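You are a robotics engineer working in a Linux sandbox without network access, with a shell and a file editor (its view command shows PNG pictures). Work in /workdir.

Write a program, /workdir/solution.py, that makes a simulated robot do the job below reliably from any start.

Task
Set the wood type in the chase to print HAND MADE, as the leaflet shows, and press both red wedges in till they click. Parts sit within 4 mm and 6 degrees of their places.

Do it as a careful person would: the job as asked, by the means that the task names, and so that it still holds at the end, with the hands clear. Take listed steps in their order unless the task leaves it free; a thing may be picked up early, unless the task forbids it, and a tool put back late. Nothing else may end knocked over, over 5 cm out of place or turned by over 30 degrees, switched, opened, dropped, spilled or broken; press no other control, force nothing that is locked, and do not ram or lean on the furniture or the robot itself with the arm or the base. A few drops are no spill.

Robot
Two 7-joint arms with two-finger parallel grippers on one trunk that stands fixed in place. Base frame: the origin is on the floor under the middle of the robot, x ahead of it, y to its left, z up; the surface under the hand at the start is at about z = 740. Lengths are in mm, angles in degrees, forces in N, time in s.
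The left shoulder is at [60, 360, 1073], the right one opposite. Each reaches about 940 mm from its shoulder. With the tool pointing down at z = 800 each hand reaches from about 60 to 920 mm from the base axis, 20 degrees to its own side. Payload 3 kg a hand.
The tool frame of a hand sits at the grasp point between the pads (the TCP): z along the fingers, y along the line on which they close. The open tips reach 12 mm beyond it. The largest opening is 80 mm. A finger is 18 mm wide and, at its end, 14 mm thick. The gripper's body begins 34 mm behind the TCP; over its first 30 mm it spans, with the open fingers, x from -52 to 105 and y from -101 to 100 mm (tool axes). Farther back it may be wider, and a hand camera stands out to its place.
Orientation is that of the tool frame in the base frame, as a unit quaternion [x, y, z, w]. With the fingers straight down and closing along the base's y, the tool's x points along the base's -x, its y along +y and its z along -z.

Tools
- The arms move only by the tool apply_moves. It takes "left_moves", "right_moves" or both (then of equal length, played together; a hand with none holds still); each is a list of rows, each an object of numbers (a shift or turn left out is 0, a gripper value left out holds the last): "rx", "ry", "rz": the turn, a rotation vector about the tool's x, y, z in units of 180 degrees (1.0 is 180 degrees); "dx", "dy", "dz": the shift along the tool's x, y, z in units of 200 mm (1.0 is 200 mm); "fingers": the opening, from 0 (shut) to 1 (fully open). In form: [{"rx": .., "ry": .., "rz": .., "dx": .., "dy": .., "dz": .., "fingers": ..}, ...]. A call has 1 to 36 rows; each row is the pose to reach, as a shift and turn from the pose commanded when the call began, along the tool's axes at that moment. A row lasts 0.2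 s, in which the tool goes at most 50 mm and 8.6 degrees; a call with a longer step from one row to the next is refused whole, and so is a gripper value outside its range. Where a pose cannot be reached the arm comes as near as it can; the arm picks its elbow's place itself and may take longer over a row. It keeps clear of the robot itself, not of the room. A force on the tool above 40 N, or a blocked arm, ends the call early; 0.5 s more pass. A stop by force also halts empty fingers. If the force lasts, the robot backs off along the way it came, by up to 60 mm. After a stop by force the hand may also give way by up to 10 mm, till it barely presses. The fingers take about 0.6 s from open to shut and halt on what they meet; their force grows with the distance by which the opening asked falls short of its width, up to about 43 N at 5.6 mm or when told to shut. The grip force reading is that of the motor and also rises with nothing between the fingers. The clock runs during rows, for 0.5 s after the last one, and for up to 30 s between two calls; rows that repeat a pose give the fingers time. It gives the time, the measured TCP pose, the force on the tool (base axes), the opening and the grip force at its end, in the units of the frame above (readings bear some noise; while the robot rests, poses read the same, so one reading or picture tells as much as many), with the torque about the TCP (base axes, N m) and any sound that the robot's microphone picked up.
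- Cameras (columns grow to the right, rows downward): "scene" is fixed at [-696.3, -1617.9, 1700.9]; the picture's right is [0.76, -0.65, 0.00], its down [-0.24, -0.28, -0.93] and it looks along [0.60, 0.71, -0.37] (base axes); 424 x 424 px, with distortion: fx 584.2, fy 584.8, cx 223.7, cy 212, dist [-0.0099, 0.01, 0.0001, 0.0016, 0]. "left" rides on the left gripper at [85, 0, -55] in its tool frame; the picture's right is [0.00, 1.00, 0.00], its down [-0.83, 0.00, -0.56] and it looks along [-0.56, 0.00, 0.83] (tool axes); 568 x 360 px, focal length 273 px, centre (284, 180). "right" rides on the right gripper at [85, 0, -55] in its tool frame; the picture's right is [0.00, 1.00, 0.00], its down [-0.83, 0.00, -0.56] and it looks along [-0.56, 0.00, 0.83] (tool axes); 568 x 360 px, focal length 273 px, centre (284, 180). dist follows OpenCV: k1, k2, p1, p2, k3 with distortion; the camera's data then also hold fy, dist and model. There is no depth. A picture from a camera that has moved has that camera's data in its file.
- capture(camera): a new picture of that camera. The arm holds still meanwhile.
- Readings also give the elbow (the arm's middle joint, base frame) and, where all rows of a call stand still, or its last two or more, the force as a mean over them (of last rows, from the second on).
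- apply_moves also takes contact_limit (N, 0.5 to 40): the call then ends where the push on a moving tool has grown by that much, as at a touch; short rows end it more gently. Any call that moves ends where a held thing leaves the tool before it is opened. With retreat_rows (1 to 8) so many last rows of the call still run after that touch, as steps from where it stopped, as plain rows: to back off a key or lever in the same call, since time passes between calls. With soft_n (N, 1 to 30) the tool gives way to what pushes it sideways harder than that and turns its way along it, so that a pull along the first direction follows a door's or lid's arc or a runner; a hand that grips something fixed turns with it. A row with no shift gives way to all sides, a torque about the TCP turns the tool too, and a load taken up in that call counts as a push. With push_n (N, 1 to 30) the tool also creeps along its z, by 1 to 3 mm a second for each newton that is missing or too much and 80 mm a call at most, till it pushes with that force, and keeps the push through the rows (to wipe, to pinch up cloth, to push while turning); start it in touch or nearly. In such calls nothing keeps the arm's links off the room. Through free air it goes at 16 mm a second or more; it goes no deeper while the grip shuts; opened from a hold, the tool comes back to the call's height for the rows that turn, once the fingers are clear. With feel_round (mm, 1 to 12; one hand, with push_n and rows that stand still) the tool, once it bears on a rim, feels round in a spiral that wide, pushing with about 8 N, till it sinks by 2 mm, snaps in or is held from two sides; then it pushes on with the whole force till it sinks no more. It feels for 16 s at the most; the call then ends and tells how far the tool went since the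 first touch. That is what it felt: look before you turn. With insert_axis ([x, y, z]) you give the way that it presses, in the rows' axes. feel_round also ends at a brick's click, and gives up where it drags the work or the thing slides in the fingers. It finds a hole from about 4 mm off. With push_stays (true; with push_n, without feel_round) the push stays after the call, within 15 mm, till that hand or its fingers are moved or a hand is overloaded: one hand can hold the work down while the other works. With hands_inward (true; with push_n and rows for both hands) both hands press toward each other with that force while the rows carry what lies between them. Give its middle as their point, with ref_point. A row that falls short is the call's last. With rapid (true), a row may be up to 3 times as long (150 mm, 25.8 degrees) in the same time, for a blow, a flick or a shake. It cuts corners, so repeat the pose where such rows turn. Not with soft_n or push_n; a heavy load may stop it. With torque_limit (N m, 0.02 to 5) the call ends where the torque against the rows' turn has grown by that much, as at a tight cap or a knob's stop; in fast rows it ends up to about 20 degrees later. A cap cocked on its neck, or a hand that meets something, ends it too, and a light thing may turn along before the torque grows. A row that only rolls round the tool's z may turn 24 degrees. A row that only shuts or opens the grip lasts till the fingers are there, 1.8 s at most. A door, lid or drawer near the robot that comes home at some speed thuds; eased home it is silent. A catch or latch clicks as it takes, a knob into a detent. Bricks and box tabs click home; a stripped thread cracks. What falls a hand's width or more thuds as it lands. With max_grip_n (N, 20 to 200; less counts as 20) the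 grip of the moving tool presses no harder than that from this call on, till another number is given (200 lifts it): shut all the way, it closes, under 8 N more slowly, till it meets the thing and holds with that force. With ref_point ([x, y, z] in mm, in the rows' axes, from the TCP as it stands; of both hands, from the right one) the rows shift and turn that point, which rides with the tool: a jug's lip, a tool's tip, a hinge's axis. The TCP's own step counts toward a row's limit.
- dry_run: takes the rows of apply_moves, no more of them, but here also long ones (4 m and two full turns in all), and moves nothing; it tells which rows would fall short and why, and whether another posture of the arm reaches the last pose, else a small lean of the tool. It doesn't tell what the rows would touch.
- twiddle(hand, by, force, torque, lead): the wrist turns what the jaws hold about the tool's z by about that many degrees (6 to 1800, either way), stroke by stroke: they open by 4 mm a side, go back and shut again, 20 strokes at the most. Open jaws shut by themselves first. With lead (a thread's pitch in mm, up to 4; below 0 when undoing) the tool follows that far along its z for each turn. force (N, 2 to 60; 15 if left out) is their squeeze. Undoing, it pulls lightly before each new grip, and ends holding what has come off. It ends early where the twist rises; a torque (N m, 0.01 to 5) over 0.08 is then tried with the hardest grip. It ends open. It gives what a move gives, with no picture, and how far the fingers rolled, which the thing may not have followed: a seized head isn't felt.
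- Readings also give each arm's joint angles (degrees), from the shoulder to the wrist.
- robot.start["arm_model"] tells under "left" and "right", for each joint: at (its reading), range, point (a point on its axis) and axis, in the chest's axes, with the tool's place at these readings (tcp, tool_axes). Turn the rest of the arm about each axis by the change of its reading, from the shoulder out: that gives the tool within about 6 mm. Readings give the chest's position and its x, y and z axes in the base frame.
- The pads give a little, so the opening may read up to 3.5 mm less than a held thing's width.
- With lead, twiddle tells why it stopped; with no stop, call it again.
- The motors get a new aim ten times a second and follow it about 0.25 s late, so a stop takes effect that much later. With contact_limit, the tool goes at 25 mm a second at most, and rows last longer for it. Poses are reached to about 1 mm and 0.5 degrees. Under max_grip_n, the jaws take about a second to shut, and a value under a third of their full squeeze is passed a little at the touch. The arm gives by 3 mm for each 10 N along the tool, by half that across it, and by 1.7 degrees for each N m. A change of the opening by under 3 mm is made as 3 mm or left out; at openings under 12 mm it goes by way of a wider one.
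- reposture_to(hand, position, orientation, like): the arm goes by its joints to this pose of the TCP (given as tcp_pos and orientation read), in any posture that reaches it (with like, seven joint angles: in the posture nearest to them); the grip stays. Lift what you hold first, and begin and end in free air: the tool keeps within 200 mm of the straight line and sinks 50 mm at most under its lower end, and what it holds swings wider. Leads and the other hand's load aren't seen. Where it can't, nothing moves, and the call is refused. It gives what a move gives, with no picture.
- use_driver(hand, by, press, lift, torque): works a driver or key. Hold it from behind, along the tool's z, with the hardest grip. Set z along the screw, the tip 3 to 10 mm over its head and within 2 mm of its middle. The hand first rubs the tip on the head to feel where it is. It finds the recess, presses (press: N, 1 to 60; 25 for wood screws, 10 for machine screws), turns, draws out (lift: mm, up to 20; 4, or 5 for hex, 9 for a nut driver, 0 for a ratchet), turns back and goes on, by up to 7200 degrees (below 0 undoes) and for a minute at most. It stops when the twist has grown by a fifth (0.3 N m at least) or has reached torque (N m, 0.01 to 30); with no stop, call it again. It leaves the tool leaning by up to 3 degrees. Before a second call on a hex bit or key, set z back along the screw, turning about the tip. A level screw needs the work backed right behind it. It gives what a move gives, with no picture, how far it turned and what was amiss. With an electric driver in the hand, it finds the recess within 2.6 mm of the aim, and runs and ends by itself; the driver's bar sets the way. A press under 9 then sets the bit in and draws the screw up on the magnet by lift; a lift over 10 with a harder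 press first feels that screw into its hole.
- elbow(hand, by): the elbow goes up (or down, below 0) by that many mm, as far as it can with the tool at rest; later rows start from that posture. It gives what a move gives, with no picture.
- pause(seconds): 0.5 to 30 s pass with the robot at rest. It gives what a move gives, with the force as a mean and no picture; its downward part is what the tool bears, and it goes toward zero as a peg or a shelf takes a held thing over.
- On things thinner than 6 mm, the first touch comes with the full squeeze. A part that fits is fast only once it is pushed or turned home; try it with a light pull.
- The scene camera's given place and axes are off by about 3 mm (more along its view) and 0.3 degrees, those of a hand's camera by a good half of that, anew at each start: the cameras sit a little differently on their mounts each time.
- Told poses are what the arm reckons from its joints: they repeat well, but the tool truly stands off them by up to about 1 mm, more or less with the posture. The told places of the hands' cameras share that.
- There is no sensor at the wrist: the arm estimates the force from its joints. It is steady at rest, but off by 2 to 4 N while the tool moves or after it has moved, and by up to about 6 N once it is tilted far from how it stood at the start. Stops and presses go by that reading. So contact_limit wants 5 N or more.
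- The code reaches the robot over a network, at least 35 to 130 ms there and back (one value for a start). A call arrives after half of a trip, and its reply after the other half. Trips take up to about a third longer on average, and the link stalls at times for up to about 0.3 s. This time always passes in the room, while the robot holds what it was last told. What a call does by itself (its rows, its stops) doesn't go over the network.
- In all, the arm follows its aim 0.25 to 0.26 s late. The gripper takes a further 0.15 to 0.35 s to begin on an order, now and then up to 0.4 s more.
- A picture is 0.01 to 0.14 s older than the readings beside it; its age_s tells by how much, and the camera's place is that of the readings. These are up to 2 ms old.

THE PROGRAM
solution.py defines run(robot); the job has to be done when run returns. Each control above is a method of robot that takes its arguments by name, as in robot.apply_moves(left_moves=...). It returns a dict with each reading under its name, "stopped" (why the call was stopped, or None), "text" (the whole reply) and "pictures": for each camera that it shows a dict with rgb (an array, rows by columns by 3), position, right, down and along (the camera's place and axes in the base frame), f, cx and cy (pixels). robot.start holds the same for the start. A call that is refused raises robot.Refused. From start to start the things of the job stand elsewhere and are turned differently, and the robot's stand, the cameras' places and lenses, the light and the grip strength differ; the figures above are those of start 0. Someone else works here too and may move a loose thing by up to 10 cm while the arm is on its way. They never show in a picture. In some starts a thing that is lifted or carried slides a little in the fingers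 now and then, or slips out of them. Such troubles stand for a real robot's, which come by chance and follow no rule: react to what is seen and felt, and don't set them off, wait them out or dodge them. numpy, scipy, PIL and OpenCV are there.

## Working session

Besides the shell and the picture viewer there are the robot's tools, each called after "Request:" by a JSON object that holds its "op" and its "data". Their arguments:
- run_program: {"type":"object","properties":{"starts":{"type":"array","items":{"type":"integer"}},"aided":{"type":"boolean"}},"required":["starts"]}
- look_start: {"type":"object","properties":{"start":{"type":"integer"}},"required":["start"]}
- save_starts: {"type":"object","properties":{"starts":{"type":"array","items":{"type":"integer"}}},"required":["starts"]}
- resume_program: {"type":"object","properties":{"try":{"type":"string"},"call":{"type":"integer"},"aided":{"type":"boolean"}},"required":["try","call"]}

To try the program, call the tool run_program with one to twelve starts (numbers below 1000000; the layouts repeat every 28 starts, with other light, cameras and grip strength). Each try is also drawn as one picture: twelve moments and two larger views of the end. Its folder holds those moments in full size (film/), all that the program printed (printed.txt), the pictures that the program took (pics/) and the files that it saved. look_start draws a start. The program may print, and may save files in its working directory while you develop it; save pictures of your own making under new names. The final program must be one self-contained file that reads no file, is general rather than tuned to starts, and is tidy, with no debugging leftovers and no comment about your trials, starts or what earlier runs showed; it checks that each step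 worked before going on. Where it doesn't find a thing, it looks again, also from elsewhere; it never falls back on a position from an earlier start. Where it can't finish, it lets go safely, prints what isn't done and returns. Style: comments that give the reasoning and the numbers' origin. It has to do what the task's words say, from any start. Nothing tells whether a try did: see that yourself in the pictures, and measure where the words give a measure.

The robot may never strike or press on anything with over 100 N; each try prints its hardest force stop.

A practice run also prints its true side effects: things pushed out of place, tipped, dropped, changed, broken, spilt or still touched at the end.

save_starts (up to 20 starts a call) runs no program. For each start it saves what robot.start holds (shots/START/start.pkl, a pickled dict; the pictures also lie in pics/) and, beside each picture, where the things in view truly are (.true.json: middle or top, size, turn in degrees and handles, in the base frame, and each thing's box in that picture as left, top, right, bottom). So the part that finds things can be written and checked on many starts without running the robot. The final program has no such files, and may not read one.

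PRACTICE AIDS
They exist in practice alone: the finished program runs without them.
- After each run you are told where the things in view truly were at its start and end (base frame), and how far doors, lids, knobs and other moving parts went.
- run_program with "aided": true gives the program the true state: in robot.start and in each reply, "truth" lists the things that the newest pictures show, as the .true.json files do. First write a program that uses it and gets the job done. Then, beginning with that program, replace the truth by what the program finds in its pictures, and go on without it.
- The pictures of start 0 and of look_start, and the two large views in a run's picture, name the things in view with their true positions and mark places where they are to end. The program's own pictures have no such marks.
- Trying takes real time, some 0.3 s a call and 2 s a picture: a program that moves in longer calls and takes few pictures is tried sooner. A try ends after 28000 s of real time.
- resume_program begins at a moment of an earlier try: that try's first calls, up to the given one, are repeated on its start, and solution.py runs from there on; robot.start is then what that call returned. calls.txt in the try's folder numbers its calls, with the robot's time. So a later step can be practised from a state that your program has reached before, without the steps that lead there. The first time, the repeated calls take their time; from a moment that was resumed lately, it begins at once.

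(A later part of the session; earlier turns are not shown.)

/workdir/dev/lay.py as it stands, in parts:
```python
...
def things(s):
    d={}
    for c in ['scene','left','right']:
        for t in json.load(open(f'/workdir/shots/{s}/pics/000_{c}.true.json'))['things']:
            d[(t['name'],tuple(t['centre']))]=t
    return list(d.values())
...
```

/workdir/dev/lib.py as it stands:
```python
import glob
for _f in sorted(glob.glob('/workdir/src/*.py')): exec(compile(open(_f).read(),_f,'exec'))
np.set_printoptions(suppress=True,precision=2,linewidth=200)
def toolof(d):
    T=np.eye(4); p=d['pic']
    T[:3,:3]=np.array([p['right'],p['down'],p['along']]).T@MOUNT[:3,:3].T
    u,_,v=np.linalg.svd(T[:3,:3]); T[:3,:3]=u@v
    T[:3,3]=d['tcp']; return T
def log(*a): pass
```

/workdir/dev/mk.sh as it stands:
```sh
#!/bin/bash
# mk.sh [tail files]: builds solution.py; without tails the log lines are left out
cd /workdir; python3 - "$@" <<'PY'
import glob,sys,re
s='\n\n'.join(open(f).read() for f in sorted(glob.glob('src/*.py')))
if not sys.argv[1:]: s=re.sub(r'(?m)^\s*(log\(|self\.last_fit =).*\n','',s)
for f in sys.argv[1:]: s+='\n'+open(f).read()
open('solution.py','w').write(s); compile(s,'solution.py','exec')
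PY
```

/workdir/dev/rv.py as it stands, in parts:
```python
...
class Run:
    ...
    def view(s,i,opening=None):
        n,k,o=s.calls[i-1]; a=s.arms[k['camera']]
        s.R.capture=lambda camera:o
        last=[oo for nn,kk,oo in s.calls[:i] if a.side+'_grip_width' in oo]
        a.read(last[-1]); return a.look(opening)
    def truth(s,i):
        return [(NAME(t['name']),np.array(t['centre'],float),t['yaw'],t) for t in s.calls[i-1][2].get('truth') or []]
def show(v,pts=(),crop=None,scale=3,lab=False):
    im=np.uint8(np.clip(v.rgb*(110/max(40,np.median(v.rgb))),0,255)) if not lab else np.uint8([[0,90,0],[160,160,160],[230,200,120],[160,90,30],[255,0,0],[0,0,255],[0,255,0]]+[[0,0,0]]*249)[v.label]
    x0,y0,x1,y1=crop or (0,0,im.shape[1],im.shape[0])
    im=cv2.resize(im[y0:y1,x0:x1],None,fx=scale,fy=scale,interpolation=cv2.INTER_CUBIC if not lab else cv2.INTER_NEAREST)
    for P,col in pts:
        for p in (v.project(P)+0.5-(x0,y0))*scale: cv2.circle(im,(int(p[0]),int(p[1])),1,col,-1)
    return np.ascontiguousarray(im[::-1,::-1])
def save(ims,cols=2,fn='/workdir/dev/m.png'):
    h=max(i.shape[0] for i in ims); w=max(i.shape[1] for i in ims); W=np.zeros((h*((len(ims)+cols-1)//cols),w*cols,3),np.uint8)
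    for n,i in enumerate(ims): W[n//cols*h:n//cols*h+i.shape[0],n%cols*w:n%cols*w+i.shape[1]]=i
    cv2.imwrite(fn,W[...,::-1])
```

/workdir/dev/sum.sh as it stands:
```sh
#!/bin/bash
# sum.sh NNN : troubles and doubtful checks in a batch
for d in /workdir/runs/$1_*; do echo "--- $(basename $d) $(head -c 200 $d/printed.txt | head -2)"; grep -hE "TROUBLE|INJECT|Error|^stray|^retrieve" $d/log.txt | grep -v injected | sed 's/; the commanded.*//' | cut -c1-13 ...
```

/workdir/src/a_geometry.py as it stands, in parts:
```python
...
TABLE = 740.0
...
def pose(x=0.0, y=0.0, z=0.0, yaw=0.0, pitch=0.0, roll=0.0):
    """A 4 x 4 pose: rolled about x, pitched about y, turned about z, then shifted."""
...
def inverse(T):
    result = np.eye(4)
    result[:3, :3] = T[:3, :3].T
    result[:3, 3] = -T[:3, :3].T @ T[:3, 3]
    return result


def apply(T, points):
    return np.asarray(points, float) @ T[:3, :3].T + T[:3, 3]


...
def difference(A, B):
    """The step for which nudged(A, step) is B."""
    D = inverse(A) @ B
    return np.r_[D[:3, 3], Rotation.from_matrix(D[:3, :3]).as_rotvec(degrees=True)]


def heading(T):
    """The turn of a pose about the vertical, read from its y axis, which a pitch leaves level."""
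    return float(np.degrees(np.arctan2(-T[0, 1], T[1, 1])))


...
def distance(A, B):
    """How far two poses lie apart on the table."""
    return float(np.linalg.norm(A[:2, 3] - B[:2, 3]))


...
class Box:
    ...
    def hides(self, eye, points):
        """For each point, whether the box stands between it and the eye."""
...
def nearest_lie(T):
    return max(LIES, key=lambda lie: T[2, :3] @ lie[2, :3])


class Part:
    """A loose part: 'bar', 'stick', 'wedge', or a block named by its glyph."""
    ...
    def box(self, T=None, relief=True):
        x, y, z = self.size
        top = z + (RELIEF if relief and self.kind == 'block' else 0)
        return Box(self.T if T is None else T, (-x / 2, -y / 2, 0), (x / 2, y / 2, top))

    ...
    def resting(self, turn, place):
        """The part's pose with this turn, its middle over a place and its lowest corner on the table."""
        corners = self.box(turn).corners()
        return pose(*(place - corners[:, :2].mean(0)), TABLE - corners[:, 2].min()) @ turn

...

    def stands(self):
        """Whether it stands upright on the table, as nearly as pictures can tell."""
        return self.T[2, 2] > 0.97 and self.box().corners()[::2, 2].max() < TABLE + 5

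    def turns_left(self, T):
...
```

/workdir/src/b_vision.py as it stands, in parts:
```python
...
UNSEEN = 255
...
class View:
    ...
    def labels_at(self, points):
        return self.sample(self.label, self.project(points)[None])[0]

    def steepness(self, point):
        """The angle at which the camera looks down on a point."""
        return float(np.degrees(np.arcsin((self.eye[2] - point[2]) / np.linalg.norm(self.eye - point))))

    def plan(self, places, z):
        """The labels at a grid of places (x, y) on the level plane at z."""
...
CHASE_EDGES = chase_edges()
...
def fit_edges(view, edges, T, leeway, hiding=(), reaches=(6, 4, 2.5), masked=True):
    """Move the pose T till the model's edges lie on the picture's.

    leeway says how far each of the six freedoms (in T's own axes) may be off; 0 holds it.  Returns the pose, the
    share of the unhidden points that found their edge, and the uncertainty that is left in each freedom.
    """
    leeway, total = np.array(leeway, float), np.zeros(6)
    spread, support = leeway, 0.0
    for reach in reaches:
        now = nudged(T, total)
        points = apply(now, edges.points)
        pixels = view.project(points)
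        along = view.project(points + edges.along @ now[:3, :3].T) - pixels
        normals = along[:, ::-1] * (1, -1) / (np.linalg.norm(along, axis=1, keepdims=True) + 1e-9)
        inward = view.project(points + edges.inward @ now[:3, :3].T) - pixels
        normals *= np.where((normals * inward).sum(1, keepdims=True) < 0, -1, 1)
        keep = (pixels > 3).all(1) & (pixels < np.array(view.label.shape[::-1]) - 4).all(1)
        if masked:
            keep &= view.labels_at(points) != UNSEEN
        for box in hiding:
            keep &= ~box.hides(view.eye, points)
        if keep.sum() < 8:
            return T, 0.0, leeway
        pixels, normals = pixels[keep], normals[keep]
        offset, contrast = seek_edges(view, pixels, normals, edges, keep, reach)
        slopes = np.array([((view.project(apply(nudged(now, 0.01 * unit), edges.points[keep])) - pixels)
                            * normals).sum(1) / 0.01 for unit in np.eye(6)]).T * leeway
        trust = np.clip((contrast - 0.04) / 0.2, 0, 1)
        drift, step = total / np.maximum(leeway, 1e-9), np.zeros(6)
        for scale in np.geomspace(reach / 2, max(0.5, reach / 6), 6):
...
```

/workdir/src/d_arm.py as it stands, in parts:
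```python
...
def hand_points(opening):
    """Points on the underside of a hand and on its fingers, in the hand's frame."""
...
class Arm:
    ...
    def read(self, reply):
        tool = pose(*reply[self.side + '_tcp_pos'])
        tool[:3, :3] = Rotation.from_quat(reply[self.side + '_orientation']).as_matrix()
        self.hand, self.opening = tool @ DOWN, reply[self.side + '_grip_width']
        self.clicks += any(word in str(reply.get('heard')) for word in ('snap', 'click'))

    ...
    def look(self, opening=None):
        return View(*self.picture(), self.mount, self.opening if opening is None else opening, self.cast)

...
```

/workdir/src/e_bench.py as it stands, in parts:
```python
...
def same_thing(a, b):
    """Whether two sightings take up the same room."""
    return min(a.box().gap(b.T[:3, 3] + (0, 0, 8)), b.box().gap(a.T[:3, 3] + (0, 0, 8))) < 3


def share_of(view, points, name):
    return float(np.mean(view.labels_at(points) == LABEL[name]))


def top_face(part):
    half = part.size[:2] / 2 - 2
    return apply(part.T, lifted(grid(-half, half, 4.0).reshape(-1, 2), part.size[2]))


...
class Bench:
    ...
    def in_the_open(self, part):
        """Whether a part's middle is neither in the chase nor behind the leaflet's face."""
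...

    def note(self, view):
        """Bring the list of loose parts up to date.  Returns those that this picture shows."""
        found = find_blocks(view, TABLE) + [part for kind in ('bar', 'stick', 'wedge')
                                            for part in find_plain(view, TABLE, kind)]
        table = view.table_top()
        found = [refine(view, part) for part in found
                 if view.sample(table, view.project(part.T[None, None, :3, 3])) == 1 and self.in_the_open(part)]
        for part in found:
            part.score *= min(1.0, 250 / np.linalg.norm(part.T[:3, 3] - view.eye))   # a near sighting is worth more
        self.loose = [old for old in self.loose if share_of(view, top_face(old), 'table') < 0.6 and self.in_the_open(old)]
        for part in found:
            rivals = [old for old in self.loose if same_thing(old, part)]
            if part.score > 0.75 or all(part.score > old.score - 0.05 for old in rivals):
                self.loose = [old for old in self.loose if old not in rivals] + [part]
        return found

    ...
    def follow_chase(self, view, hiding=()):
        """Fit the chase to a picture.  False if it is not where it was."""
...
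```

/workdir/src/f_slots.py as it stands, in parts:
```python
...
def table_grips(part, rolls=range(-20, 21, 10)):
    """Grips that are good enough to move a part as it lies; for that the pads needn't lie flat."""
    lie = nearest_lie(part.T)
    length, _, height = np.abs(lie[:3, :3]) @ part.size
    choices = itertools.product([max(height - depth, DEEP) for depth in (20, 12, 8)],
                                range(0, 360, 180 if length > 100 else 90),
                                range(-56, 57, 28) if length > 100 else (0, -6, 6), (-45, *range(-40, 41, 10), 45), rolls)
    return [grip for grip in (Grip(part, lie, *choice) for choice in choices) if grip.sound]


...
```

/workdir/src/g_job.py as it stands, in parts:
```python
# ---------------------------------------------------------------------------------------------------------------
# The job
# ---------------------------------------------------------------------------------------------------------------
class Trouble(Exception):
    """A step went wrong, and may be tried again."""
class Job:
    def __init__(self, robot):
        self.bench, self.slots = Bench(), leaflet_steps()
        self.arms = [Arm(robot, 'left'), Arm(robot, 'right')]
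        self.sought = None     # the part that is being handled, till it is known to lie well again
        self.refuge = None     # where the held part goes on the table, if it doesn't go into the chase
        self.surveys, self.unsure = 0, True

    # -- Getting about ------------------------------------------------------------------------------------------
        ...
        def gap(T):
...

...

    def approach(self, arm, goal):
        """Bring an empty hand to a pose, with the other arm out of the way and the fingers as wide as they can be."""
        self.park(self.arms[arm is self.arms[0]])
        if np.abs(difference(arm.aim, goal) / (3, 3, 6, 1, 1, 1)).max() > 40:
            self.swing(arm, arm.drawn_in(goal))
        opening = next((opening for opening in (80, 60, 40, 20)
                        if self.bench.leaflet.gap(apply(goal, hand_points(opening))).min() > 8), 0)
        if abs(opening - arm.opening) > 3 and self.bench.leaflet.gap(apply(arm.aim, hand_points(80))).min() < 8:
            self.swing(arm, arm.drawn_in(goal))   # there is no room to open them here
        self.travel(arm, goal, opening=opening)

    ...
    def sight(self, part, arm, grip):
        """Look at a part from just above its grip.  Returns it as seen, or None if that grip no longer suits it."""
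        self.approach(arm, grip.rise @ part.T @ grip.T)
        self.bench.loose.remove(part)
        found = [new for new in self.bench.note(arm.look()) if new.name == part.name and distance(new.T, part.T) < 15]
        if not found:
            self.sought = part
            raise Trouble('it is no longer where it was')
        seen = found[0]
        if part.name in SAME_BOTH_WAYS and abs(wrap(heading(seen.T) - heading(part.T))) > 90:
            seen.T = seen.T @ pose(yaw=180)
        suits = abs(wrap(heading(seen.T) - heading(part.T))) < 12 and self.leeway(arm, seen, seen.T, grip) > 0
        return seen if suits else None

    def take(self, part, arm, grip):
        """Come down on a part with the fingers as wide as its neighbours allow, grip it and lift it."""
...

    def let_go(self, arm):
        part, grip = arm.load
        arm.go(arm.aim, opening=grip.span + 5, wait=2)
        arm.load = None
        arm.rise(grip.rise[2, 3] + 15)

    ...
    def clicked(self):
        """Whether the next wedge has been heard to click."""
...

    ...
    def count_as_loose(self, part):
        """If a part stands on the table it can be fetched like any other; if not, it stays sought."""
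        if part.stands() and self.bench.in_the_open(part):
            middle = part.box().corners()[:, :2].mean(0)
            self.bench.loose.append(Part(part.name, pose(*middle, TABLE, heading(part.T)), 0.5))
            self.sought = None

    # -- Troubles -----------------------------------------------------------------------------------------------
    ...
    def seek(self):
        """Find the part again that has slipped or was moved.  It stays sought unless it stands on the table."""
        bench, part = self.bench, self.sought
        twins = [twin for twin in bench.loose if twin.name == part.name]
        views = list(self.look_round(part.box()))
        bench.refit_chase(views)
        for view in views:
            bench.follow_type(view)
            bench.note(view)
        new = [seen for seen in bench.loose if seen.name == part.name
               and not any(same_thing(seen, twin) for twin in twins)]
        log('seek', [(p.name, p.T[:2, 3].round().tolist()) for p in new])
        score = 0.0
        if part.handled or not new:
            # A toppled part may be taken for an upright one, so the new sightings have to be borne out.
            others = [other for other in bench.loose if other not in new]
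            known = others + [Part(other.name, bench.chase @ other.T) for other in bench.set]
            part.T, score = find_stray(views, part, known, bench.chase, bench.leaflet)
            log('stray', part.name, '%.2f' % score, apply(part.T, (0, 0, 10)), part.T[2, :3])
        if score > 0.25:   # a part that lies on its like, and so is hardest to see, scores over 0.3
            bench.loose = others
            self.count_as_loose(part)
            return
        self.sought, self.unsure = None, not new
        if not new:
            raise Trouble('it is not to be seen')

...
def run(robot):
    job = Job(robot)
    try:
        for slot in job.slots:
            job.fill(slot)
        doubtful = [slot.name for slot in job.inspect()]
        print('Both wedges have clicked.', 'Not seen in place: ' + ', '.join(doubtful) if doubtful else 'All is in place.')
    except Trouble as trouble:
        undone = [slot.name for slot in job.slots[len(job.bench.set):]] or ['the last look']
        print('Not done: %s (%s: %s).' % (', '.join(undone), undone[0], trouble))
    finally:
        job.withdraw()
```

View /workdir/dev/m.png

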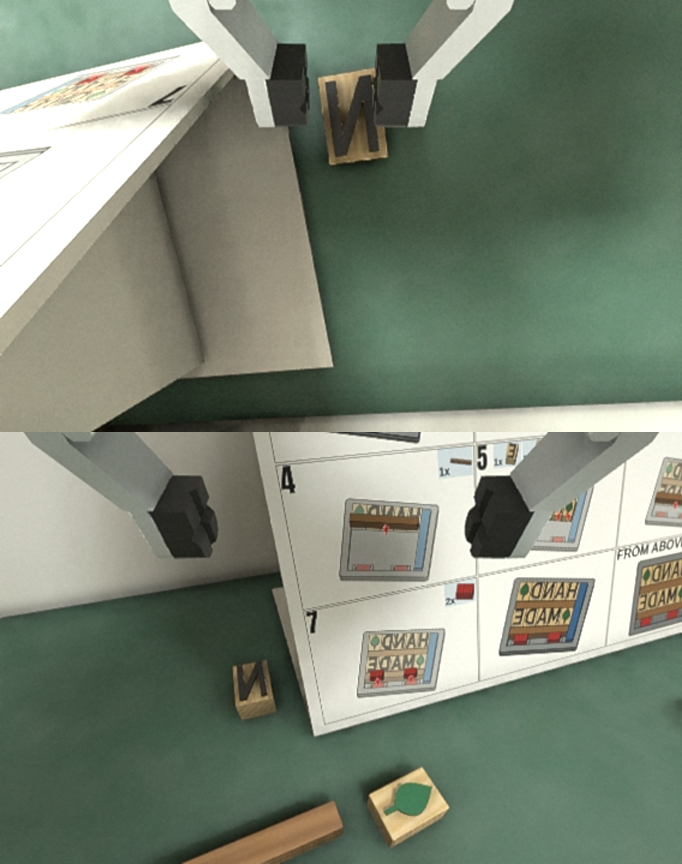

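```bash
cd /workdir && python3 - <<'E'
def rep(p,a,b):
    s=open(p).read(); assert s.count(a)==1,(p,a,s.count(a)); open(p,'w').write(s.replace(a,b))
g='src/g_job.py'
rep(g,'''    def approach(self, arm, goal):
        """Bring an empty hand to a pose, with the other arm out of the way and the fingers as wide as they can be."""
''','''    def approach(self, arm, goal, narrowest=0.0):
        """Bring an empty hand to a pose, with the other arm out of the way and the fingers as wide as they can be."""
''')
rep(g,'''        opening = next((opening for opening in (80, 60, 40, 20)
                        if self.bench.leaflet.gap(apply(goal, hand_points(opening))).min() > 8), 0)
''','''        opening = next((opening for opening in range(80, int(narrowest), -10)
                        if self.bench.leaflet.gap(apply(goal, hand_points(opening))).min() > 8), narrowest)
''')
rep(g,'''        self.approach(arm, grip.rise @ part.T @ grip.T)
        self.bench.loose.remove(part)
        found = [new for new in self.bench.note(arm.look()) if new.name == part.name and distance(new.T, part.T) < 15]
        if not found:
            self.sought = part
            raise Trouble('it is no longer where it was')
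''','''        self.approach(arm, grip.rise @ part.T @ grip.T, grip.span + 6)
        self.bench.loose.remove(part)
        found = [new for new in self.bench.note(arm.look()) if new.name == part.name and distance(new.T, part.T) < 15]
        if not found and distance(self.missed, part.T) < 4:
            return part   # since it was last missed here, other pictures have shown it again; so a finger hides it
        if not found:
            self.sought, self.missed = part, part.T
            raise Trouble('it is no longer where it was')
''')
rep(g,'''        self.approach(arm, grip.rise @ part.T @ grip.T)
        self.take(part, arm, grip)
''','''        self.approach(arm, grip.rise @ part.T @ grip.T, grip.span + 6)
        self.take(part, arm, grip)
''')
rep(g,'''        self.surveys, self.unsure = 0, True
''','''        self.missed = pose()   # where a part was last looked for in vain
        self.surveys, self.unsure = 0, True
''')
rep(g,"twins = [twin for twin in bench.loose if twin.name == part.name]","twins = [twin for twin in bench.loose if twin.name == part.name and not same_thing(twin, part)]")
rep(g,'''        if part.stands() and self.bench.in_the_open(part):
            middle = part.box().corners()[:, :2].mean(0)
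            self.bench.loose.append(Part(part.name, pose(*middle, TABLE, heading(part.T)), 0.5))
            self.sought = None
''','''        if self.bench.in_the_open(part) and part.settle() and part.T[2, 2] > 0.9:
            self.bench.loose.append(Part(part.name, part.T, 0.5))
            self.sought = None
''')
rep('src/a_geometry.py','''    def stands(self):
        """Whether it stands upright on the table, as nearly as pictures can tell."""
        return self.T[2, 2] > 0.97 and self.box().corners()[::2, 2].max() < TABLE + 5
''','''    def settle(self):
        """Whether one of its faces is on the table, as nearly as pictures can tell.  If so, its pose is levelled."""
        lie, corners = nearest_lie(self.T), self.box().corners()
        flat = self.T[2, :3] @ lie[2, :3] > 0.97 and np.sort(corners[:, 2])[3] < TABLE + 5
        if flat:
            self.T = self.resting(pose(yaw=heading(self.T @ inverse(lie))) @ lie, corners[:, :2].mean(0))
        return flat
''')
E
grep -n "stands()" src/*.py; dev/mk.sh dev/rec.py dev/t3.py
```

```text
(no output)
```

Request:
{"op": "run_program", "data": {"starts": [25,14,16,6], "aided": true}}

```text
start 25: the program ran to its end; ended at 1126 s after 639 calls; force stops 0; side effects: none; picture: runs/021_start25/film.png
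truly, at the start (base frame, mm): iron chase middle [469.0, 26.0, 747.0], turned -81.0 degrees; letter h block middle [539.0, 287.0, 752.0], turned -102.0 degrees; letter a block middle [741.0, -234.0, 752.0], turned 97.0 degrees; letter n block middle [881.0, 112.0, 752.0], turned 89.0 degrees; letter d block middle [641.0, -117.0, 752.0], turned 95.0 degrees; leaf block middle [640.0, 193.0, 752.0], turned -108.0 degrees; leaf block middle [762.0, 31.0, 752.0], turned -171.0 degrees; letter m block middle [613.0, -177.0, 752.0], turned -5.0 degrees; letter a block middle [750.0, -70.0, 752.0], turned -88.0 degrees; letter d block middle [532.0, -220.0, 752.0], turned 171.0 degrees; letter e block middle [652.0, 135.0, 752.0], turned 97.0 degrees; spacing bar middle [702.0, 135.0, 749.0], turned 93.0 degrees; spacing bar middle [762.0, 143.0, 749.0], turned -85.0 degrees; side stick middle [655.0, -469.0, 749.0], turned 127.0 degrees; locking wedge middle [568.0, -145.0, 750.0], turned -103.0 degrees; locking wedge middle [477.0, -211.0, 750.0], turned -81.0 degrees
truly, at the end (base frame, mm): iron chase middle [470.0, 25.0, 747.0], turned -81.0 degrees; letter h block middle [523.0, -14.0, 757.0], turned -81.0 degrees; letter a block middle [458.0, 32.0, 757.0], turned -81.0 degrees; letter n block middle [514.0, 41.0, 757.0], turned -81.0 degrees; letter d block middle [454.0, 60.0, 757.0], turned -81.0 degrees; leaf block middle [467.0, -23.0, 757.0], turned -81.0 degrees; leaf block middle [504.0, 96.0, 757.0], turned -81.0 degrees; letter m block middle [463.0, 4.0, 757.0], turned -81.0 degrees; letter a block middle [518.0, 13.0, 757.0], turned -81.0 degrees; letter d block middle [509.0, 69.0, 757.0], turned -81.0 degrees; letter e block middle [449.0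, 87.0, 757.0], turned -81.0 degrees; spacing bar middle [486.0, 37.0, 754.0], turned 99.0 degrees; spacing bar middle [430.0, 28.0, 754.0], turned -81.0 degrees; side stick middle [481.0, -45.0, 754.0], turned -171.0 degrees; locking wedge middle [406.0, 65.0, 756.0], turned 98.0 degrees; locking wedge middle [419.0, -14.0, 756.0], turned -81.0 degrees
Both wedges have clicked. All is in place.

start 14: the program ran to its end; ended at 1139 s after 646 calls; force stops 0; side effects: none; picture: runs/021_start14/film.png
truly, at the start (base frame, mm): iron chase middle [609.0, 19.0, 747.0], turned -117.0 degrees; letter h block middle [798.0, 227.0, 752.0], turned -130.0 degrees; letter a block middle [641.0, -198.0, 752.0], turned 99.0 degrees; letter n block middle [592.0, 242.0, 752.0], turned 76.0 degrees; letter d block middle [840.0, -79.0, 752.0], turned -154.0 degrees; leaf block middle [511.0, 280.0, 752.0], turned 163.0 degrees; leaf block middle [771.0, -202.0, 752.0], turned 68.0 degrees; letter m block middle [769.0, -95.0, 752.0], turned 138.0 degrees; letter a block middle [911.0, 353.0, 752.0], turned -97.0 degrees; letter d block middle [799.0, 78.0, 752.0], turned 161.0 degrees; letter e block middle [855.0, 92.0, 752.0], turned -172.0 degrees; spacing bar middle [700.0, 316.0, 749.0], turned -28.0 degrees; spacing bar middle [809.0, 341.0, 749.0], turned -76.0 degrees; side stick middle [903.0, -227.0, 749.0], turned 4.0 degrees; locking wedge middle [841.0, -177.0, 750.0], turned -145.0 degrees; locking wedge middle [766.0, -313.0, 750.0], turned 46.0 degrees
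truly, at the end (base frame, mm): iron chase middle [609.0, 19.0, 747.0], turned -117.0 degrees; letter h block middle [629.0, -43.0, 757.0], turned -117.0 degrees; letter a block middle [641.0, -18.0, 757.0], turned -117.0 degrees; letter n block middle [654.0, 6.0, 757.0], turned 63.0 degrees; letter d block middle [617.0, 57.0, 757.0], turned -117.0 degrees; leaf block middle [680.0, 56.0, 757.0], turned -117.0 degrees; leaf block middle [579.0, -18.0, 757.0], turned -117.0 degrees; letter m block middle [591.0, 7.0, 757.0], turned -117.0 degrees; letter a block middle [604.0, 32.0, 757.0], turned -117.0 degrees; letter d block middle [667.0, 31.0, 757.0], turned -117.0 degrees; letter e block middle [630.0, 82.0, 757.0], turned -117.0 degrees; spacing bar middle [629.0, 19.0, 754.0], turned -117.0 degrees; spacing bar middle [578.0, 45.0, 754.0], turned 63.0 degrees; side stick middle [577.0, -44.0, 754.0], turned -27.0 degrees; locking wedge middle [580.0, 88.0, 756.0], turned -117.0 degrees; locking wedge middle [544.0, 17.0, 756.0], turned 63.0 degrees
Both wedges have clicked. All is in place.

start 16: the program ran to its end; ended at 1240 s after 663 calls; force stops 0; side effects: none; picture: runs/021_start16/film.png
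truly, at the start (base frame, mm): iron chase middle [738.0, 86.0, 747.0], turned 174.0 degrees; letter h block middle [906.0, 289.0, 752.0], turned -150.0 degrees; letter a block middle [451.0, 9.0, 752.0], turned -174.0 degrees; letter n block middle [597.0, 137.0, 752.0], turned 147.0 degrees; letter d block middle [605.0, -73.0, 752.0], turned -151.0 degrees; leaf block middle [562.0, 230.0, 752.0], turned 42.0 degrees; leaf block middle [728.0, -124.0, 752.0], turned 172.0 degrees; letter m block middle [571.0, 70.0, 752.0], turned -176.0 degrees; letter a block middle [662.0, 384.0, 752.0], turned 98.0 degrees; letter d block middle [807.0, -73.0, 752.0], turned 102.0 degrees; letter e block middle [632.0, 467.0, 752.0], turned 25.0 degrees; spacing bar middle [436.0, 174.0, 749.0], turned 149.0 degrees; spacing bar middle [794.0, 377.0, 749.0], turned -101.0 degrees; side stick middle [521.0, -354.0, 749.0], turned -58.0 degrees; locking wedge middle [733.0, -284.0, 750.0], turned -150.0 degrees; locking wedge middle [737.0, -43.0, 750.0], turned 83.0 degrees
truly, at the end (base frame, mm): iron chase middle [737.0, 85.0, 747.0], turned 174.0 degrees; letter h block middle [686.0, 44.0, 757.0], turned 174.0 degrees; letter a block middle [713.0, 41.0, 757.0], turned 174.0 degrees; letter n block middle [741.0, 38.0, 757.0], turned 174.0 degrees; letter d block middle [769.0, 35.0, 757.0], turned 174.0 degrees; leaf block middle [691.0, 100.0, 757.0], turned 174.0 degrees; leaf block middle [797.0, 33.0, 757.0], turned 174.0 degrees; letter m block middle [719.0, 97.0, 757.0], turned 174.0 degrees; letter a block middle [747.0, 94.0, 757.0], turned 174.0 degrees; letter d block middle [775.0, 91.0, 757.0], turned 174.0 degrees; letter e block middle [803.0,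 88.0, 757.0], turned 174.0 degrees; spacing bar middle [744.0, 66.0, 754.0], turned 174.0 degrees; spacing bar middle [750.0, 122.0, 754.0], turned 174.0 degrees; side stick middle [666.0, 92.0, 754.0], turned -96.0 degrees; locking wedge middle [712.0, 144.0, 756.0], turned -6.0 degrees; locking wedge middle [791.0, 136.0, 756.0], turned -6.0 degrees
Both wedges have clicked. All is in place.

start 6: the program ran to its end; ended at 1181 s after 641 calls; force stops 0; side effects: none; picture: runs/021_start6/film.png
truly, at the start (base frame, mm): iron chase middle [621.0, -54.0, 747.0], turned -89.0 degrees; letter h block middle [492.0, 93.0, 752.0], turned -72.0 degrees; letter a block middle [660.0, -420.0, 752.0], turned -117.0 degrees; letter n block middle [576.0, 169.0, 752.0], turned 96.0 degrees; letter d block middle [748.0, -424.0, 752.0], turned -116.0 degrees; leaf block middle [621.0, 299.0, 752.0], turned -119.0 degrees; leaf block middle [598.0, -254.0, 752.0], turned 146.0 degrees; letter m block middle [747.0, -330.0, 752.0], turned 177.0 degrees; letter a block middle [834.0, 341.0, 752.0], turned -96.0 degrees; letter d block middle [521.0, -330.0, 752.0], turned 158.0 degrees; letter e block middle [471.0, -10.0, 752.0], turned -150.0 degrees; spacing bar middle [903.0, 232.0, 749.0], turned 76.0 degrees; spacing bar middle [790.0, 154.0, 749.0], turned 115.0 degrees; side stick middle [791.0, -210.0, 749.0], turned 101.0 degrees; locking wedge middle [743.0, 40.0, 750.0], turned -66.0 degrees; locking wedge middle [675.0, -301.0, 750.0], turned -63.0 degrees
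truly, at the end (base frame, mm): iron chase middle [621.0, -55.0, 747.0], turned -88.0 degrees; letter h block middle [669.0, -100.0, 757.0], turned -88.0 degrees; letter a block middle [668.0, -73.0, 757.0], turned -88.0 degrees; letter n block middle [667.0, -45.0, 757.0], turned 92.0 degrees; letter d block middle [610.0, -18.0, 757.0], turned -88.0 degrees; leaf block middle [613.0, -102.0, 757.0], turned -88.0 degrees; leaf block middle [665.0, 12.0, 757.0], turned -88.0 degrees; letter m block middle [612.0, -74.0, 757.0], turned -88.0 degrees; letter a block middle [611.0, -46.0, 757.0], turned -88.0 degrees; letter d block middle [666.0, -17.0, 757.0], turned -88.0 degrees; letter e block middle [609.0, 10.0, 757.0], turned -88.0 degrees; spacing bar middle [583.0, -47.0, 754.0], turned 92.0 degrees; spacing bar middle [639.0, -45.0, 754.0], turned 92.0 degrees; side stick middle [624.0, -126.0, 754.0], turned -178.0 degrees; locking wedge middle [563.0, -7.0, 756.0], turned -88.0 degrees; locking wedge middle [565.0, -87.0, 756.0], turned -88.0 degrees
Both wedges have clicked. All is in place.
```

```bash
cd /workdir && dev/sum.sh 021 40 | grep -E "^---|TROUBLE" | cut -c1-140; dev/mk.sh; awk 'length>120 {print FILENAME": "FNR": "length}' solution.py; wc -l solution.py; python3 -m pyflakes solution.py 2>&1 | head; python3 - <<'E'
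import ast,re
s=open('/workdir/solution.py').read(); t=ast.parse(s)
names=set()
for n in ast.walk(t):
    if isinstance(n,(ast.FunctionDef,ast.ClassDef)): names.add(n.name)
    if isinstance(n,ast.Name) and isinstance(n.ctx,ast.Store): names.add(n.id)
    if isinstance(n,ast.Attribute) and isinstance(n.ctx,ast.Store): names.add(n.attr)
print([n for n in names if len(re.findall(r'\b'+n+r'\b',s))<2])
for f in ast.walk(t):
    if isinstance(f,ast.FunctionDef):
        st={n.id for n in ast.walk(f) if isinstance(n,ast.Name) and isinstance(n.ctx,ast.Store)}|{a.arg for a in f.args.args}
        ld={n.id for n in ast.walk(f) if isinstance(n,ast.Name) and isinstance(n.ctx,ast.Load)}
        if st-ld-{'_','self'}: print(f.name,st-ld)
E
grep -n "log" solution.py | head
```

```text
--- 021_start14 Both wedges have clicked. All is in place.
TROUBLE stick the fingers closed to 0.0 mm
TROUBLE N stopped in row 1 (left hand): the held thing left the tool
TROUBLE A stopped in row 5 (left hand): the force on the tool changed by as much as was asked
--- 021_start16 Both wedges have clicked. All is in place.
TROUBLE D stopped in row 2 (left hand): the held thing left the tool
TROUBLE A it is not to be seen
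TROUBLE A it is not to be seen
--- 021_start25 Both wedges have clicked. All is in place.
TROUBLE H it is no longer where it was
TROUBLE E the chase is not where it was
--- 021_start6 Both wedges have clicked. All is in place.
TROUBLE D stopped in row 1 (right hand): the held thing left the tool
TROUBLE bar stopped in row 2 (right hand): the held thing left the tool
TROUBLE wedge the chase is not where it was
solution.py: 973: 122
solution.py: 1147: 122
solution.py: 1643: 123
1648 solution.py
python3.13: No module named pyflakes
['steepness']
let_go {'self', 'part'}
205:# Hues are (log R/G, log B/G) less the table's own, which takes out brightness and the camera's colour cast.
226:def log_hue(rgb):
227:    level = np.log(cv2.GaussianBlur(rgb, (0, 0), 0.8) + 6)   # the 6 keeps the grain of dark pixels down
233:    hues = np.vstack([log_hue(p['rgb'].astype(np.float32))[:240:3, ::3].reshape(-1, 2) for p in pictures])
245:        self.hue = log_hue(self.rgb) - cast.astype(np.float32)
456:    light = np.log(cv2.GaussianBlur(view.channels[..., 0], (0, 0), 1.5) + 10)
```

```bash
cd /workdir && for r in 021_start25 021_start6 020_start21; do n=$(grep -n "the chase is not where" runs/$r/log.txt | head -1 | cut -d: -f1); sed -n "$((n-4)),$((n))p" runs/$r/log.txt | cut -c1-210; grep "^seat" runs/$r/log.txt | sed 's/.*\(seat [a-zA-Z]*\).*chase \([0-9.]*\).*/\1 \2/' | tr '\n' ';'; echo; done; grep -h "^seat" runs/02[01]_*/log.txt runs/01[6-9]_*/log.txt | sed 's/.*chase \([0-9.]*\).*/\1/' | sort -n | awk '{a[NR]=$1} END{print NR, a[1],a[2],a[5],a[10],a[20],a[int(NR/2)]}'; n=$(grep -n "A stopped in row 5" runs/021_start14/log.txt | head -1 | cut -d: -f1); sed -n "$((n-12)),$((n+14))p" runs/021_start14/log.txt | cut -c1-170
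```

```text
   #439 t785 r n2 [641.4, 148.6, 798.4] F [-0.4, 0.0, -0.3] w 39.2 j [47, 63, -9, 61, 9, 57, 76]  
   #440 t789 r n19 [429.1, 92.0, 799.3] F [0.6, 0.5, 1.4] w 39.2 j [33, 33, 17, 118, -18, 31, -36]  
   #441 pic [469.0, 26.0] -81.0 h 48,46,17 y0; a -8,-29,17 y0; n -8,46,17 y0; d -36,-30,17 y0; leaf 48,-31,17 y0; leaf -65,46,17 y0; m 20,-29,17 y0; a 20,47,17 y0; d -36,46,17 y0; e -69,-29,48 y0; bar -8,19,14 
hold E [ 0.8  -0.09  0.24 -0.02 -0.97 -0.04] 0.99 [429.1   90.46 776.23]
TROUBLE E the chase is not where it was
seat stick 0.82;seat H 0.78;seat A 0.74;seat N 0.75;seat D 0.87;seat leaf 0.53;seat bar 0.78;seat leaf 0.88;seat M 0.81;seat A 0.96;seat D 0.90;seat E 0.81;seat bar 0.86;seat wedge 0.68;seat wedge 0.78;seat wedge 0.72;
   #587 t1098 l n1 [559.9, -88.4, 801.4] F [0.5, 0.1, -0.6] w 29.2 j [64, 46, -25, 96, 26, 44, 28]  
   #588 t1099 l n2 [550.7, -87.7, 800.7] F [1.2, -1.0, -0.1] w 29.2 j [65, 45, -25, 99, 26, 42, 28]  
   #589 pic [621.0, -55.0] -89.0 h 47,46,17 y0; a 19,47,17 y0; n -9,46,17 y0; d -36,-10,17 y0; leaf 48,-10,17 y0; leaf -65,45,17 y0; m 20,-9,17 y0; a -8,-10,17 y0; d -37,46,17 y0; e -64,-11,17 y0; bar -9,-39,14
hold wedge [ 0.01  0.77 -2.19 -0.74 -0.01  0.01] 0.90 [555.31 -87.78 774.04]
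TROUBLE wedge the chase is not where it was
seat stick 0.86;seat H 0.81;seat A 0.74;seat N 0.83;seat D 0.77;seat leaf 0.81;seat bar 0.91;seat leaf 0.64;seat M 0.97;seat A 0.98;seat D 0.93;seat E 0.89;seat bar 0.94;seat wedge 0.93;seat wedge 0.84;seat wedge 0.88;seat wedge 0.85;
   #349 t627 r n2 [730.4, -240.8, 798.7] F [2.3, 0.3, -1.9] w 39.2 j [18, 45, -9, 95, 9, 41, 70]  
   #350 t632 r n21 [563.8, 25.3, 798.6] F [1.8, 0.8, -1.5] w 39.2 j [15, 41, 23, 106, -24, 38, -38]  
   #351 pic [594.0, 37.0] -89.0 h 48,46,17 y0; a 20,46,17 y0; n -8,46,17 y0; leaf -65,46,17 y0; leaf 47,-30,17 y0; m 11,-30,47 y0; d -37,46,17 y0; bar -9,18,14 y0; stick 71,1,14 y-90
hold M [-0.06 -0.04 -0.65  0.04  0.17  0.02] 1.00 [563.6   24.85 774.84]
TROUBLE M the chase is not where it was
seat stick 0.80;seat H 0.71;seat A 0.73;seat N 0.76;seat D 0.94;seat leaf 0.74;seat bar 0.75;seat leaf 0.92;seat M 0.92;seat A 0.60;seat D 0.68;seat E 0.68;seat bar 0.87;seat wedge 0.87;seat wedge 0.80;
359 0.53 0.54 0.57 0.60 0.62 0.81
   #382 pic [609.0, 18.0] -117.0 h 48,46,17 y0; a 19,46,17 y0; n -8,45,17 y0; leaf -65,46,17 y0; leaf 48,-30,17 y0; m 20,-30,17 y0; a -28,-16,17 y-53; d -37,45,17 y0; bar
   #383 t674 l n4 [633.6, 106.7, 912.0] F [1.3, -1.1, 0.0] w 79.9 j [38, 26, -16, 107, 9, 50, -12]  
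   #384 pic [609.0, 18.0] -117.0 h 48,46,17 y0; a 19,46,17 y0; n -8,45,17 y0; leaf -65,46,17 y0; leaf 48,-30,17 y0; m 20,-30,17 y0; a -28,-16,17 y-53; d -37,45,17 y0; bar
seek []
stray A 0.54 [607.85  48.45 755.2 ] [0.03 0.03 1.  ]
retrieve A left cost 25 [-0.14  0.03  0.99] [670. 150. 740.] [0. 0. 1.]
   #385 t697 l n3 [534.9, 150.1, 911.3] F [1.3, -0.8, -0.4] w 79.9 j [41, 9, -17, 133, 4, 38, -9]  
   #386 t698 l swing [510.2, 99.9, 849.6] j [45, 18, -14, 133, 9, 30, 34] 
   #387 t700 l n4 [601.6, 47.8, 821.4] F [-0.1, 0.7, 0.8] w 79.9 j [38, 37, -10, 103, 14, 49, 30]  
   #388 t701 l n2 [601.6, 47.3, 821.6] F [-0.5, 1.2, 0.7] w 45.1 j [38, 37, -10, 103, 14, 49, 31]  
   #389 t702 l n3 [600.5, 46.1, 786.6] F [0.9, -1.2, -0.1] w 45.1 j [38, 41, -9, 102, 14, 46, 30]  
   #390 t704 l n5 [602.1, 46.4, 777.0] F [1.2, 0.2, 1.2] w 45.1 j [38, 42, -9, 102, 15, 45, 30] stopped in row 5 (left hand): the force on the tool changed by as much as 
TROUBLE A stopped in row 5 (left hand): the force on the tool changed by as much as was asked; the commanded pose now lies on the row's line, as far along as the tool got
   #391 t705 l n3 [600.9, 46.4, 831.4] F [0.9, -0.1, -2.1] w 45.1 j [38, 36, -10, 103, 13, 50, 31]  
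   #392 t707 l n7 [557.4, -3.8, 910.5] F [0.8, -0.2, -0.2] w 79.9 j [40, 24, -4, 110, 2, 49, 5]  
   #393 pic [609.0, 18.0] -117.0 h 48,46,17 y0; a 19,46,17 y0; n -8,45,17 y0; leaf -65,46,17 y0; leaf 48,-30,17 y0; m 19,-30,17 y-1; a -27,-15,17 y-53; d -37,45,17 y0; ba
   #394 t709 l n4 [617.4, -38.6, 889.8] F [1.5, 1.0, -0.5] w 79.9 j [37, 49, -3, 69, 4, 82, 4]  
   #395 pic [609.0, 18.0] -117.0 h 48,46,17 y0; a 19,46,17 y0; n -8,45,17 y0; leaf -65,46,17 y0; leaf 48,-30,17 y0; m 19,-30,17 y-1; a -27,-15,17 y-53; d -37,45,17 y0; ba
   #396 t710 l n5 [687.0, 83.7, 890.3] F [0.7, -0.1, -0.9] w 79.9 j [28, 49, -5, 69, 2, 81, -6]  
   #397 pic [609.0, 18.0] -117.0 h 48,46,17 y0; a 19,46,17 y0; n -8,45,17 y0; leaf -65,46,17 y0; leaf 48,-30,17 y0; m 19,-30,17 y-1; a -27,-15,17 y-53; d -37,45,17 y0; ba
   #398 t712 l n4 [626.5, 117.8, 911.5] F [2.0, -0.3, -0.5] w 79.9 j [30, 24, -7, 110, 3, 49, -8]  
   #399 pic [609.0, 18.0] -117.0 h 48,46,17 y0; a 19,46,17 y0; n -8,45,17 y0; leaf -65,46,17 y0; leaf 48,-30,17 y0; m 19,-30,17 y-1; a -27,-15,17 y-53; d -37,45,17 y0; ba
seek []
stray A 0.54 [607.93  48.21 754.95] [0.02 0.03 1.  ]
retrieve A left cost 61 [0.14 0.19 0.97] [670. 150. 740.] [0. 0. 1.]
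   #400 t735 l n3 [536.3, 155.1, 911.3] F [2.7, -2.3, -1.3] w 79.9 j [31, 9, -7, 134, 2, 37, -8]  
   #401 t736 l swing [512.9, 105.0, 849.9] j [15, 18, 13, 133, -8, 30, -43] 
```

```bash
cd /workdir/dev && cat > x17.py <<'E'
from rv import *
ims=[]
for run,i,w in (('021_start25',441,40),('021_start6',589,30),('020_start21',351,40)):
    r=Run(run); v=r.view(i,w); tr=r.truth(i); ch=[t for t in tr if t[0]=='chase'][0]
    b=Bench(); b.chase=pose(*ch[1][:2],TABLE,ch[2])
    held=[t for t in tr if t[1][2]>770][0]
    b.set=[Part(t[0],inverse(b.chase)@pose(*t[1][:2],745,t[2])) for t in tr if t[0]!='chase' and t is not held and 753<t[1][2]<760]
    hp=Part(held[0],pose(*held[1][:2],held[3]['foot_top_z'][0],held[2]))
    C=b.chase.copy()
    for d in ((0,0,0),(1,1,0.5),(-1,-1,-0.5),(2,-2,0)):
        b.chase=C@pose(d[0],d[1],0,d[2]); ok=b.follow_chase(v,[hp.box()]); print(run,ok,b.last_fit,difference(C,b.chase))
    ims.append(show(v,[(apply(C,CHASE_EDGES.points),(255,255,0))],scale=1.4))
save(ims,1)
E
python3 x17.py
```

```text
021_start25 False (0.0, array([4.  , 4.  , 0.8 , 0.25, 0.25, 2.  ])) [0. 0. 0. 0. 0. 0.]
021_start25 True (0.9177215189873418, array([0.74, 0.32, 0.64, 0.19, 0.24, 0.22])) [ 0.47  0.48  0.23 -0.03 -0.01  0.06]
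021_start25 True (0.6114649681528662, array([0.82, 0.3 , 0.72, 0.2 , 0.24, 0.22])) [ 0.07 -0.67 -0.12  0.03 -0.02  0.02]
021_start25 True (0.7071823204419889, array([0.37, 0.22, 0.32, 0.2 , 0.22, 0.21])) [ 0.88 -0.44  0.51  0.07  0.03 -0.01]
021_start6 True (0.8823529411764706, array([0.51, 0.68, 0.77, 0.25, 0.25, 0.32])) [-1.51 -1.55 -0.02  0.01 -0.02  1.01]
021_start6 True (0.8656716417910447, array([1.13, 0.66, 0.77, 0.24, 0.24, 0.23])) [ 0.4  -1.62 -0.04  0.01 -0.01  0.9 ]
021_start6 True (0.8794642857142857, array([0.23, 0.3 , 0.34, 0.23, 0.21, 0.21])) [-1.42 -1.38 -0.23  0.05 -0.05  0.9 ]
021_start6 True (0.8333333333333334, array([0.42, 0.36, 0.43, 0.18, 0.2 , 0.19])) [ 0.58 -1.73  0.23 -0.02 -0.03  0.81]
020_start21 True (0.9838709677419355, array([0.17, 0.32, 0.62, 0.24, 0.23, 0.12])) [ 0.69 -0.34  0.08 -0.02 -0.02  0.11]
020_start21 True (0.9895833333333334, array([0.33, 0.29, 0.63, 0.24, 0.23, 0.18])) [ 0.7  -0.33  0.14 -0.03 -0.02  0.14]
020_start21 True (0.9722222222222222, array([0.94, 0.38, 0.79, 0.25, 0.25, 0.49])) [ 0.54 -0.35 -0.05  0.    0.    0.18]
020_start21 True (0.9211822660098522, array([0.5 , 0.2 , 0.21, 0.21, 0.14, 0.17])) [ 0.05 -0.87 -0.93 -0.07 -0.06  0.16]
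```

```bash
cd /workdir && python3 - <<'E'
def rep(p,a,b):
    s=open(p).read(); assert s.count(a)==1,(p,a,s.count(a)); open(p,'w').write(s.replace(a,b))
b='src/b_vision.py'
rep(b,'''    spread, support = leeway, 0.0
    for reach in reaches:
''','''    spread, support, in_sight = leeway, 0.0, np.ones(len(edges.points), bool)
    for box in hiding:
        in_sight &= ~box.hides(view.eye, apply(T, edges.points))
    for reach in reaches:
''')
rep(b,'''        keep = (pixels > 3).all(1) & (pixels < np.array(view.label.shape[::-1]) - 4).all(1)
        if masked:
            keep &= view.labels_at(points) != UNSEEN
        for box in hiding:
            keep &= ~box.hides(view.eye, points)
''','''        keep = in_sight & (pixels > 3).all(1) & (pixels < np.array(view.label.shape[::-1]) - 4).all(1)
        if masked:
            keep &= view.labels_at(points) != UNSEEN
''')
rep(b,'''    def steepness(self, point):
        """The angle at which the camera looks down on a point."""
        return float(np.degrees(np.arcsin((self.eye[2] - point[2]) / np.linalg.norm(self.eye - point))))

''','')
rep('src/g_job.py','''    def let_go(self, arm):
        part, grip = arm.load
''','''    def let_go(self, arm):
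        _, grip = arm.load
''')
E
cd dev; python3 x17.py; grep -n "true_mount\|masked" ../src/*.py | cut -c1-120
```

```text
021_start25 True (0.8717948717948718, array([0.8 , 0.36, 0.69, 0.2 , 0.24, 0.23])) [ 0.39  0.4   0.18 -0.02 -0.02  0.02]
021_start25 True (0.910828025477707, array([0.81, 0.34, 0.69, 0.2 , 0.24, 0.22])) [ 0.48  0.48  0.24 -0.03 -0.01  0.05]
021_start25 True (0.8525641025641025, array([0.8 , 0.37, 0.69, 0.2 , 0.24, 0.23])) [ 0.31  0.32  0.12  0.   -0.02 -0.01]
021_start25 True (0.8728323699421965, array([0.33, 0.28, 0.35, 0.19, 0.22, 0.2 ])) [ 0.26  0.32  0.06 -0.01 -0.03  0.03]
021_start6 True (0.8782287822878229, array([0.23, 0.25, 0.25, 0.2 , 0.21, 0.19])) [-0.98 -0.89 -0.85  0.05 -0.11  0.78]
021_start6 True (0.8851351351351351, array([0.22, 0.25, 0.24, 0.18, 0.2 , 0.19])) [-0.96 -0.9  -0.87  0.04 -0.11  0.76]
021_start6 True (0.8856088560885609, array([0.23, 0.25, 0.25, 0.2 , 0.21, 0.19])) [-0.99 -0.9  -0.85  0.05 -0.12  0.77]
021_start6 True (0.8783783783783784, array([0.22, 0.25, 0.24, 0.18, 0.2 , 0.19])) [-0.96 -0.91 -0.87  0.04 -0.12  0.76]
020_start21 True (0.9948979591836735, array([0.17, 0.25, 0.41, 0.23, 0.18, 0.12])) [ 0.67 -0.55 -0.39  0.   -0.13  0.12]
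020_start21 True (0.9898477157360406, array([0.17, 0.25, 0.41, 0.23, 0.18, 0.12])) [ 0.68 -0.54 -0.37  0.   -0.13  0.12]
020_start21 True (0.8922413793103449, array([0.17, 0.26, 0.41, 0.23, 0.19, 0.12])) [ 0.66 -0.59 -0.47  0.01 -0.13  0.12]
020_start21 True (0.9850746268656716, array([0.17, 0.25, 0.41, 0.23, 0.18, 0.12])) [ 0.68 -0.54 -0.38  0.   -0.13  0.12]
../src/b_vision.py:189:def fit_edges(view, edges, T, leeway, hiding=(), reaches=(6, 4, 2.5), masked=True):
../src/b_vision.py:208:        if masked:
../src/b_vision.py:239:def true_mount(picture, opening, cast):
../src/b_vision.py:257:    T, support, _ = fit_edges(view, edges, pose(*rough), (3, 3, 3, 0, 0, 0), reaches=(4, 2, 2), m
../src/d_arm.py:157:        shifts = [true_mount(picture, self.opening, self.cast) for picture in pictures]
```

```bash
cd /workdir && python3 - <<'E'
def rep(p,a,b):
    s=open(p).read(); assert s.count(a)==1,(p,a,s.count(a)); open(p,'w').write(s.replace(a,b))
rep('src/e_bench.py','''        self.loose = [old for old in self.loose if share_of(view, top_face(old), 'table') < 0.6 and self.in_the_open(old)]
''','''        self.loose = [old for old in self.loose   # where bare table shows, a part is gone
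                      if share_of(view, top_face(old), 'table') < 0.6 and self.in_the_open(old)]
''')
rep('src/f_slots.py','''                                range(-56, 57, 28) if length > 100 else (0, -6, 6), (-45, *range(-40, 41, 10), 45), rolls)
''','''                                range(-56, 57, 28) if length > 100 else (0, -6, 6),
                                (-45, *range(-40, 41, 10), 45), rolls)
''')
rep('src/g_job.py','''        print('Both wedges have clicked.', 'Not seen in place: ' + ', '.join(doubtful) if doubtful else 'All is in place.')
''','''        verdict = 'Not seen in place: %s.' % ', '.join(doubtful) if doubtful else 'All is in place.'
        print('Both wedges have clicked.', verdict)
''')
s=open('src/c_stray.py').read()
open('src/c_stray.py','w').write('''# ---------------------------------------------------------------------------------------------------------------
# Finding a part that has slipped from the fingers.  It may lie on its side, or aslant on other things.
# ---------------------------------------------------------------------------------------------------------------
'''+s)
E
dev/mk.sh; awk 'length>120 {print FILENAME": "FNR": "length}' solution.py; grep -c "" solution.py; cp -r src old/src_v18
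```

```text
1650
```

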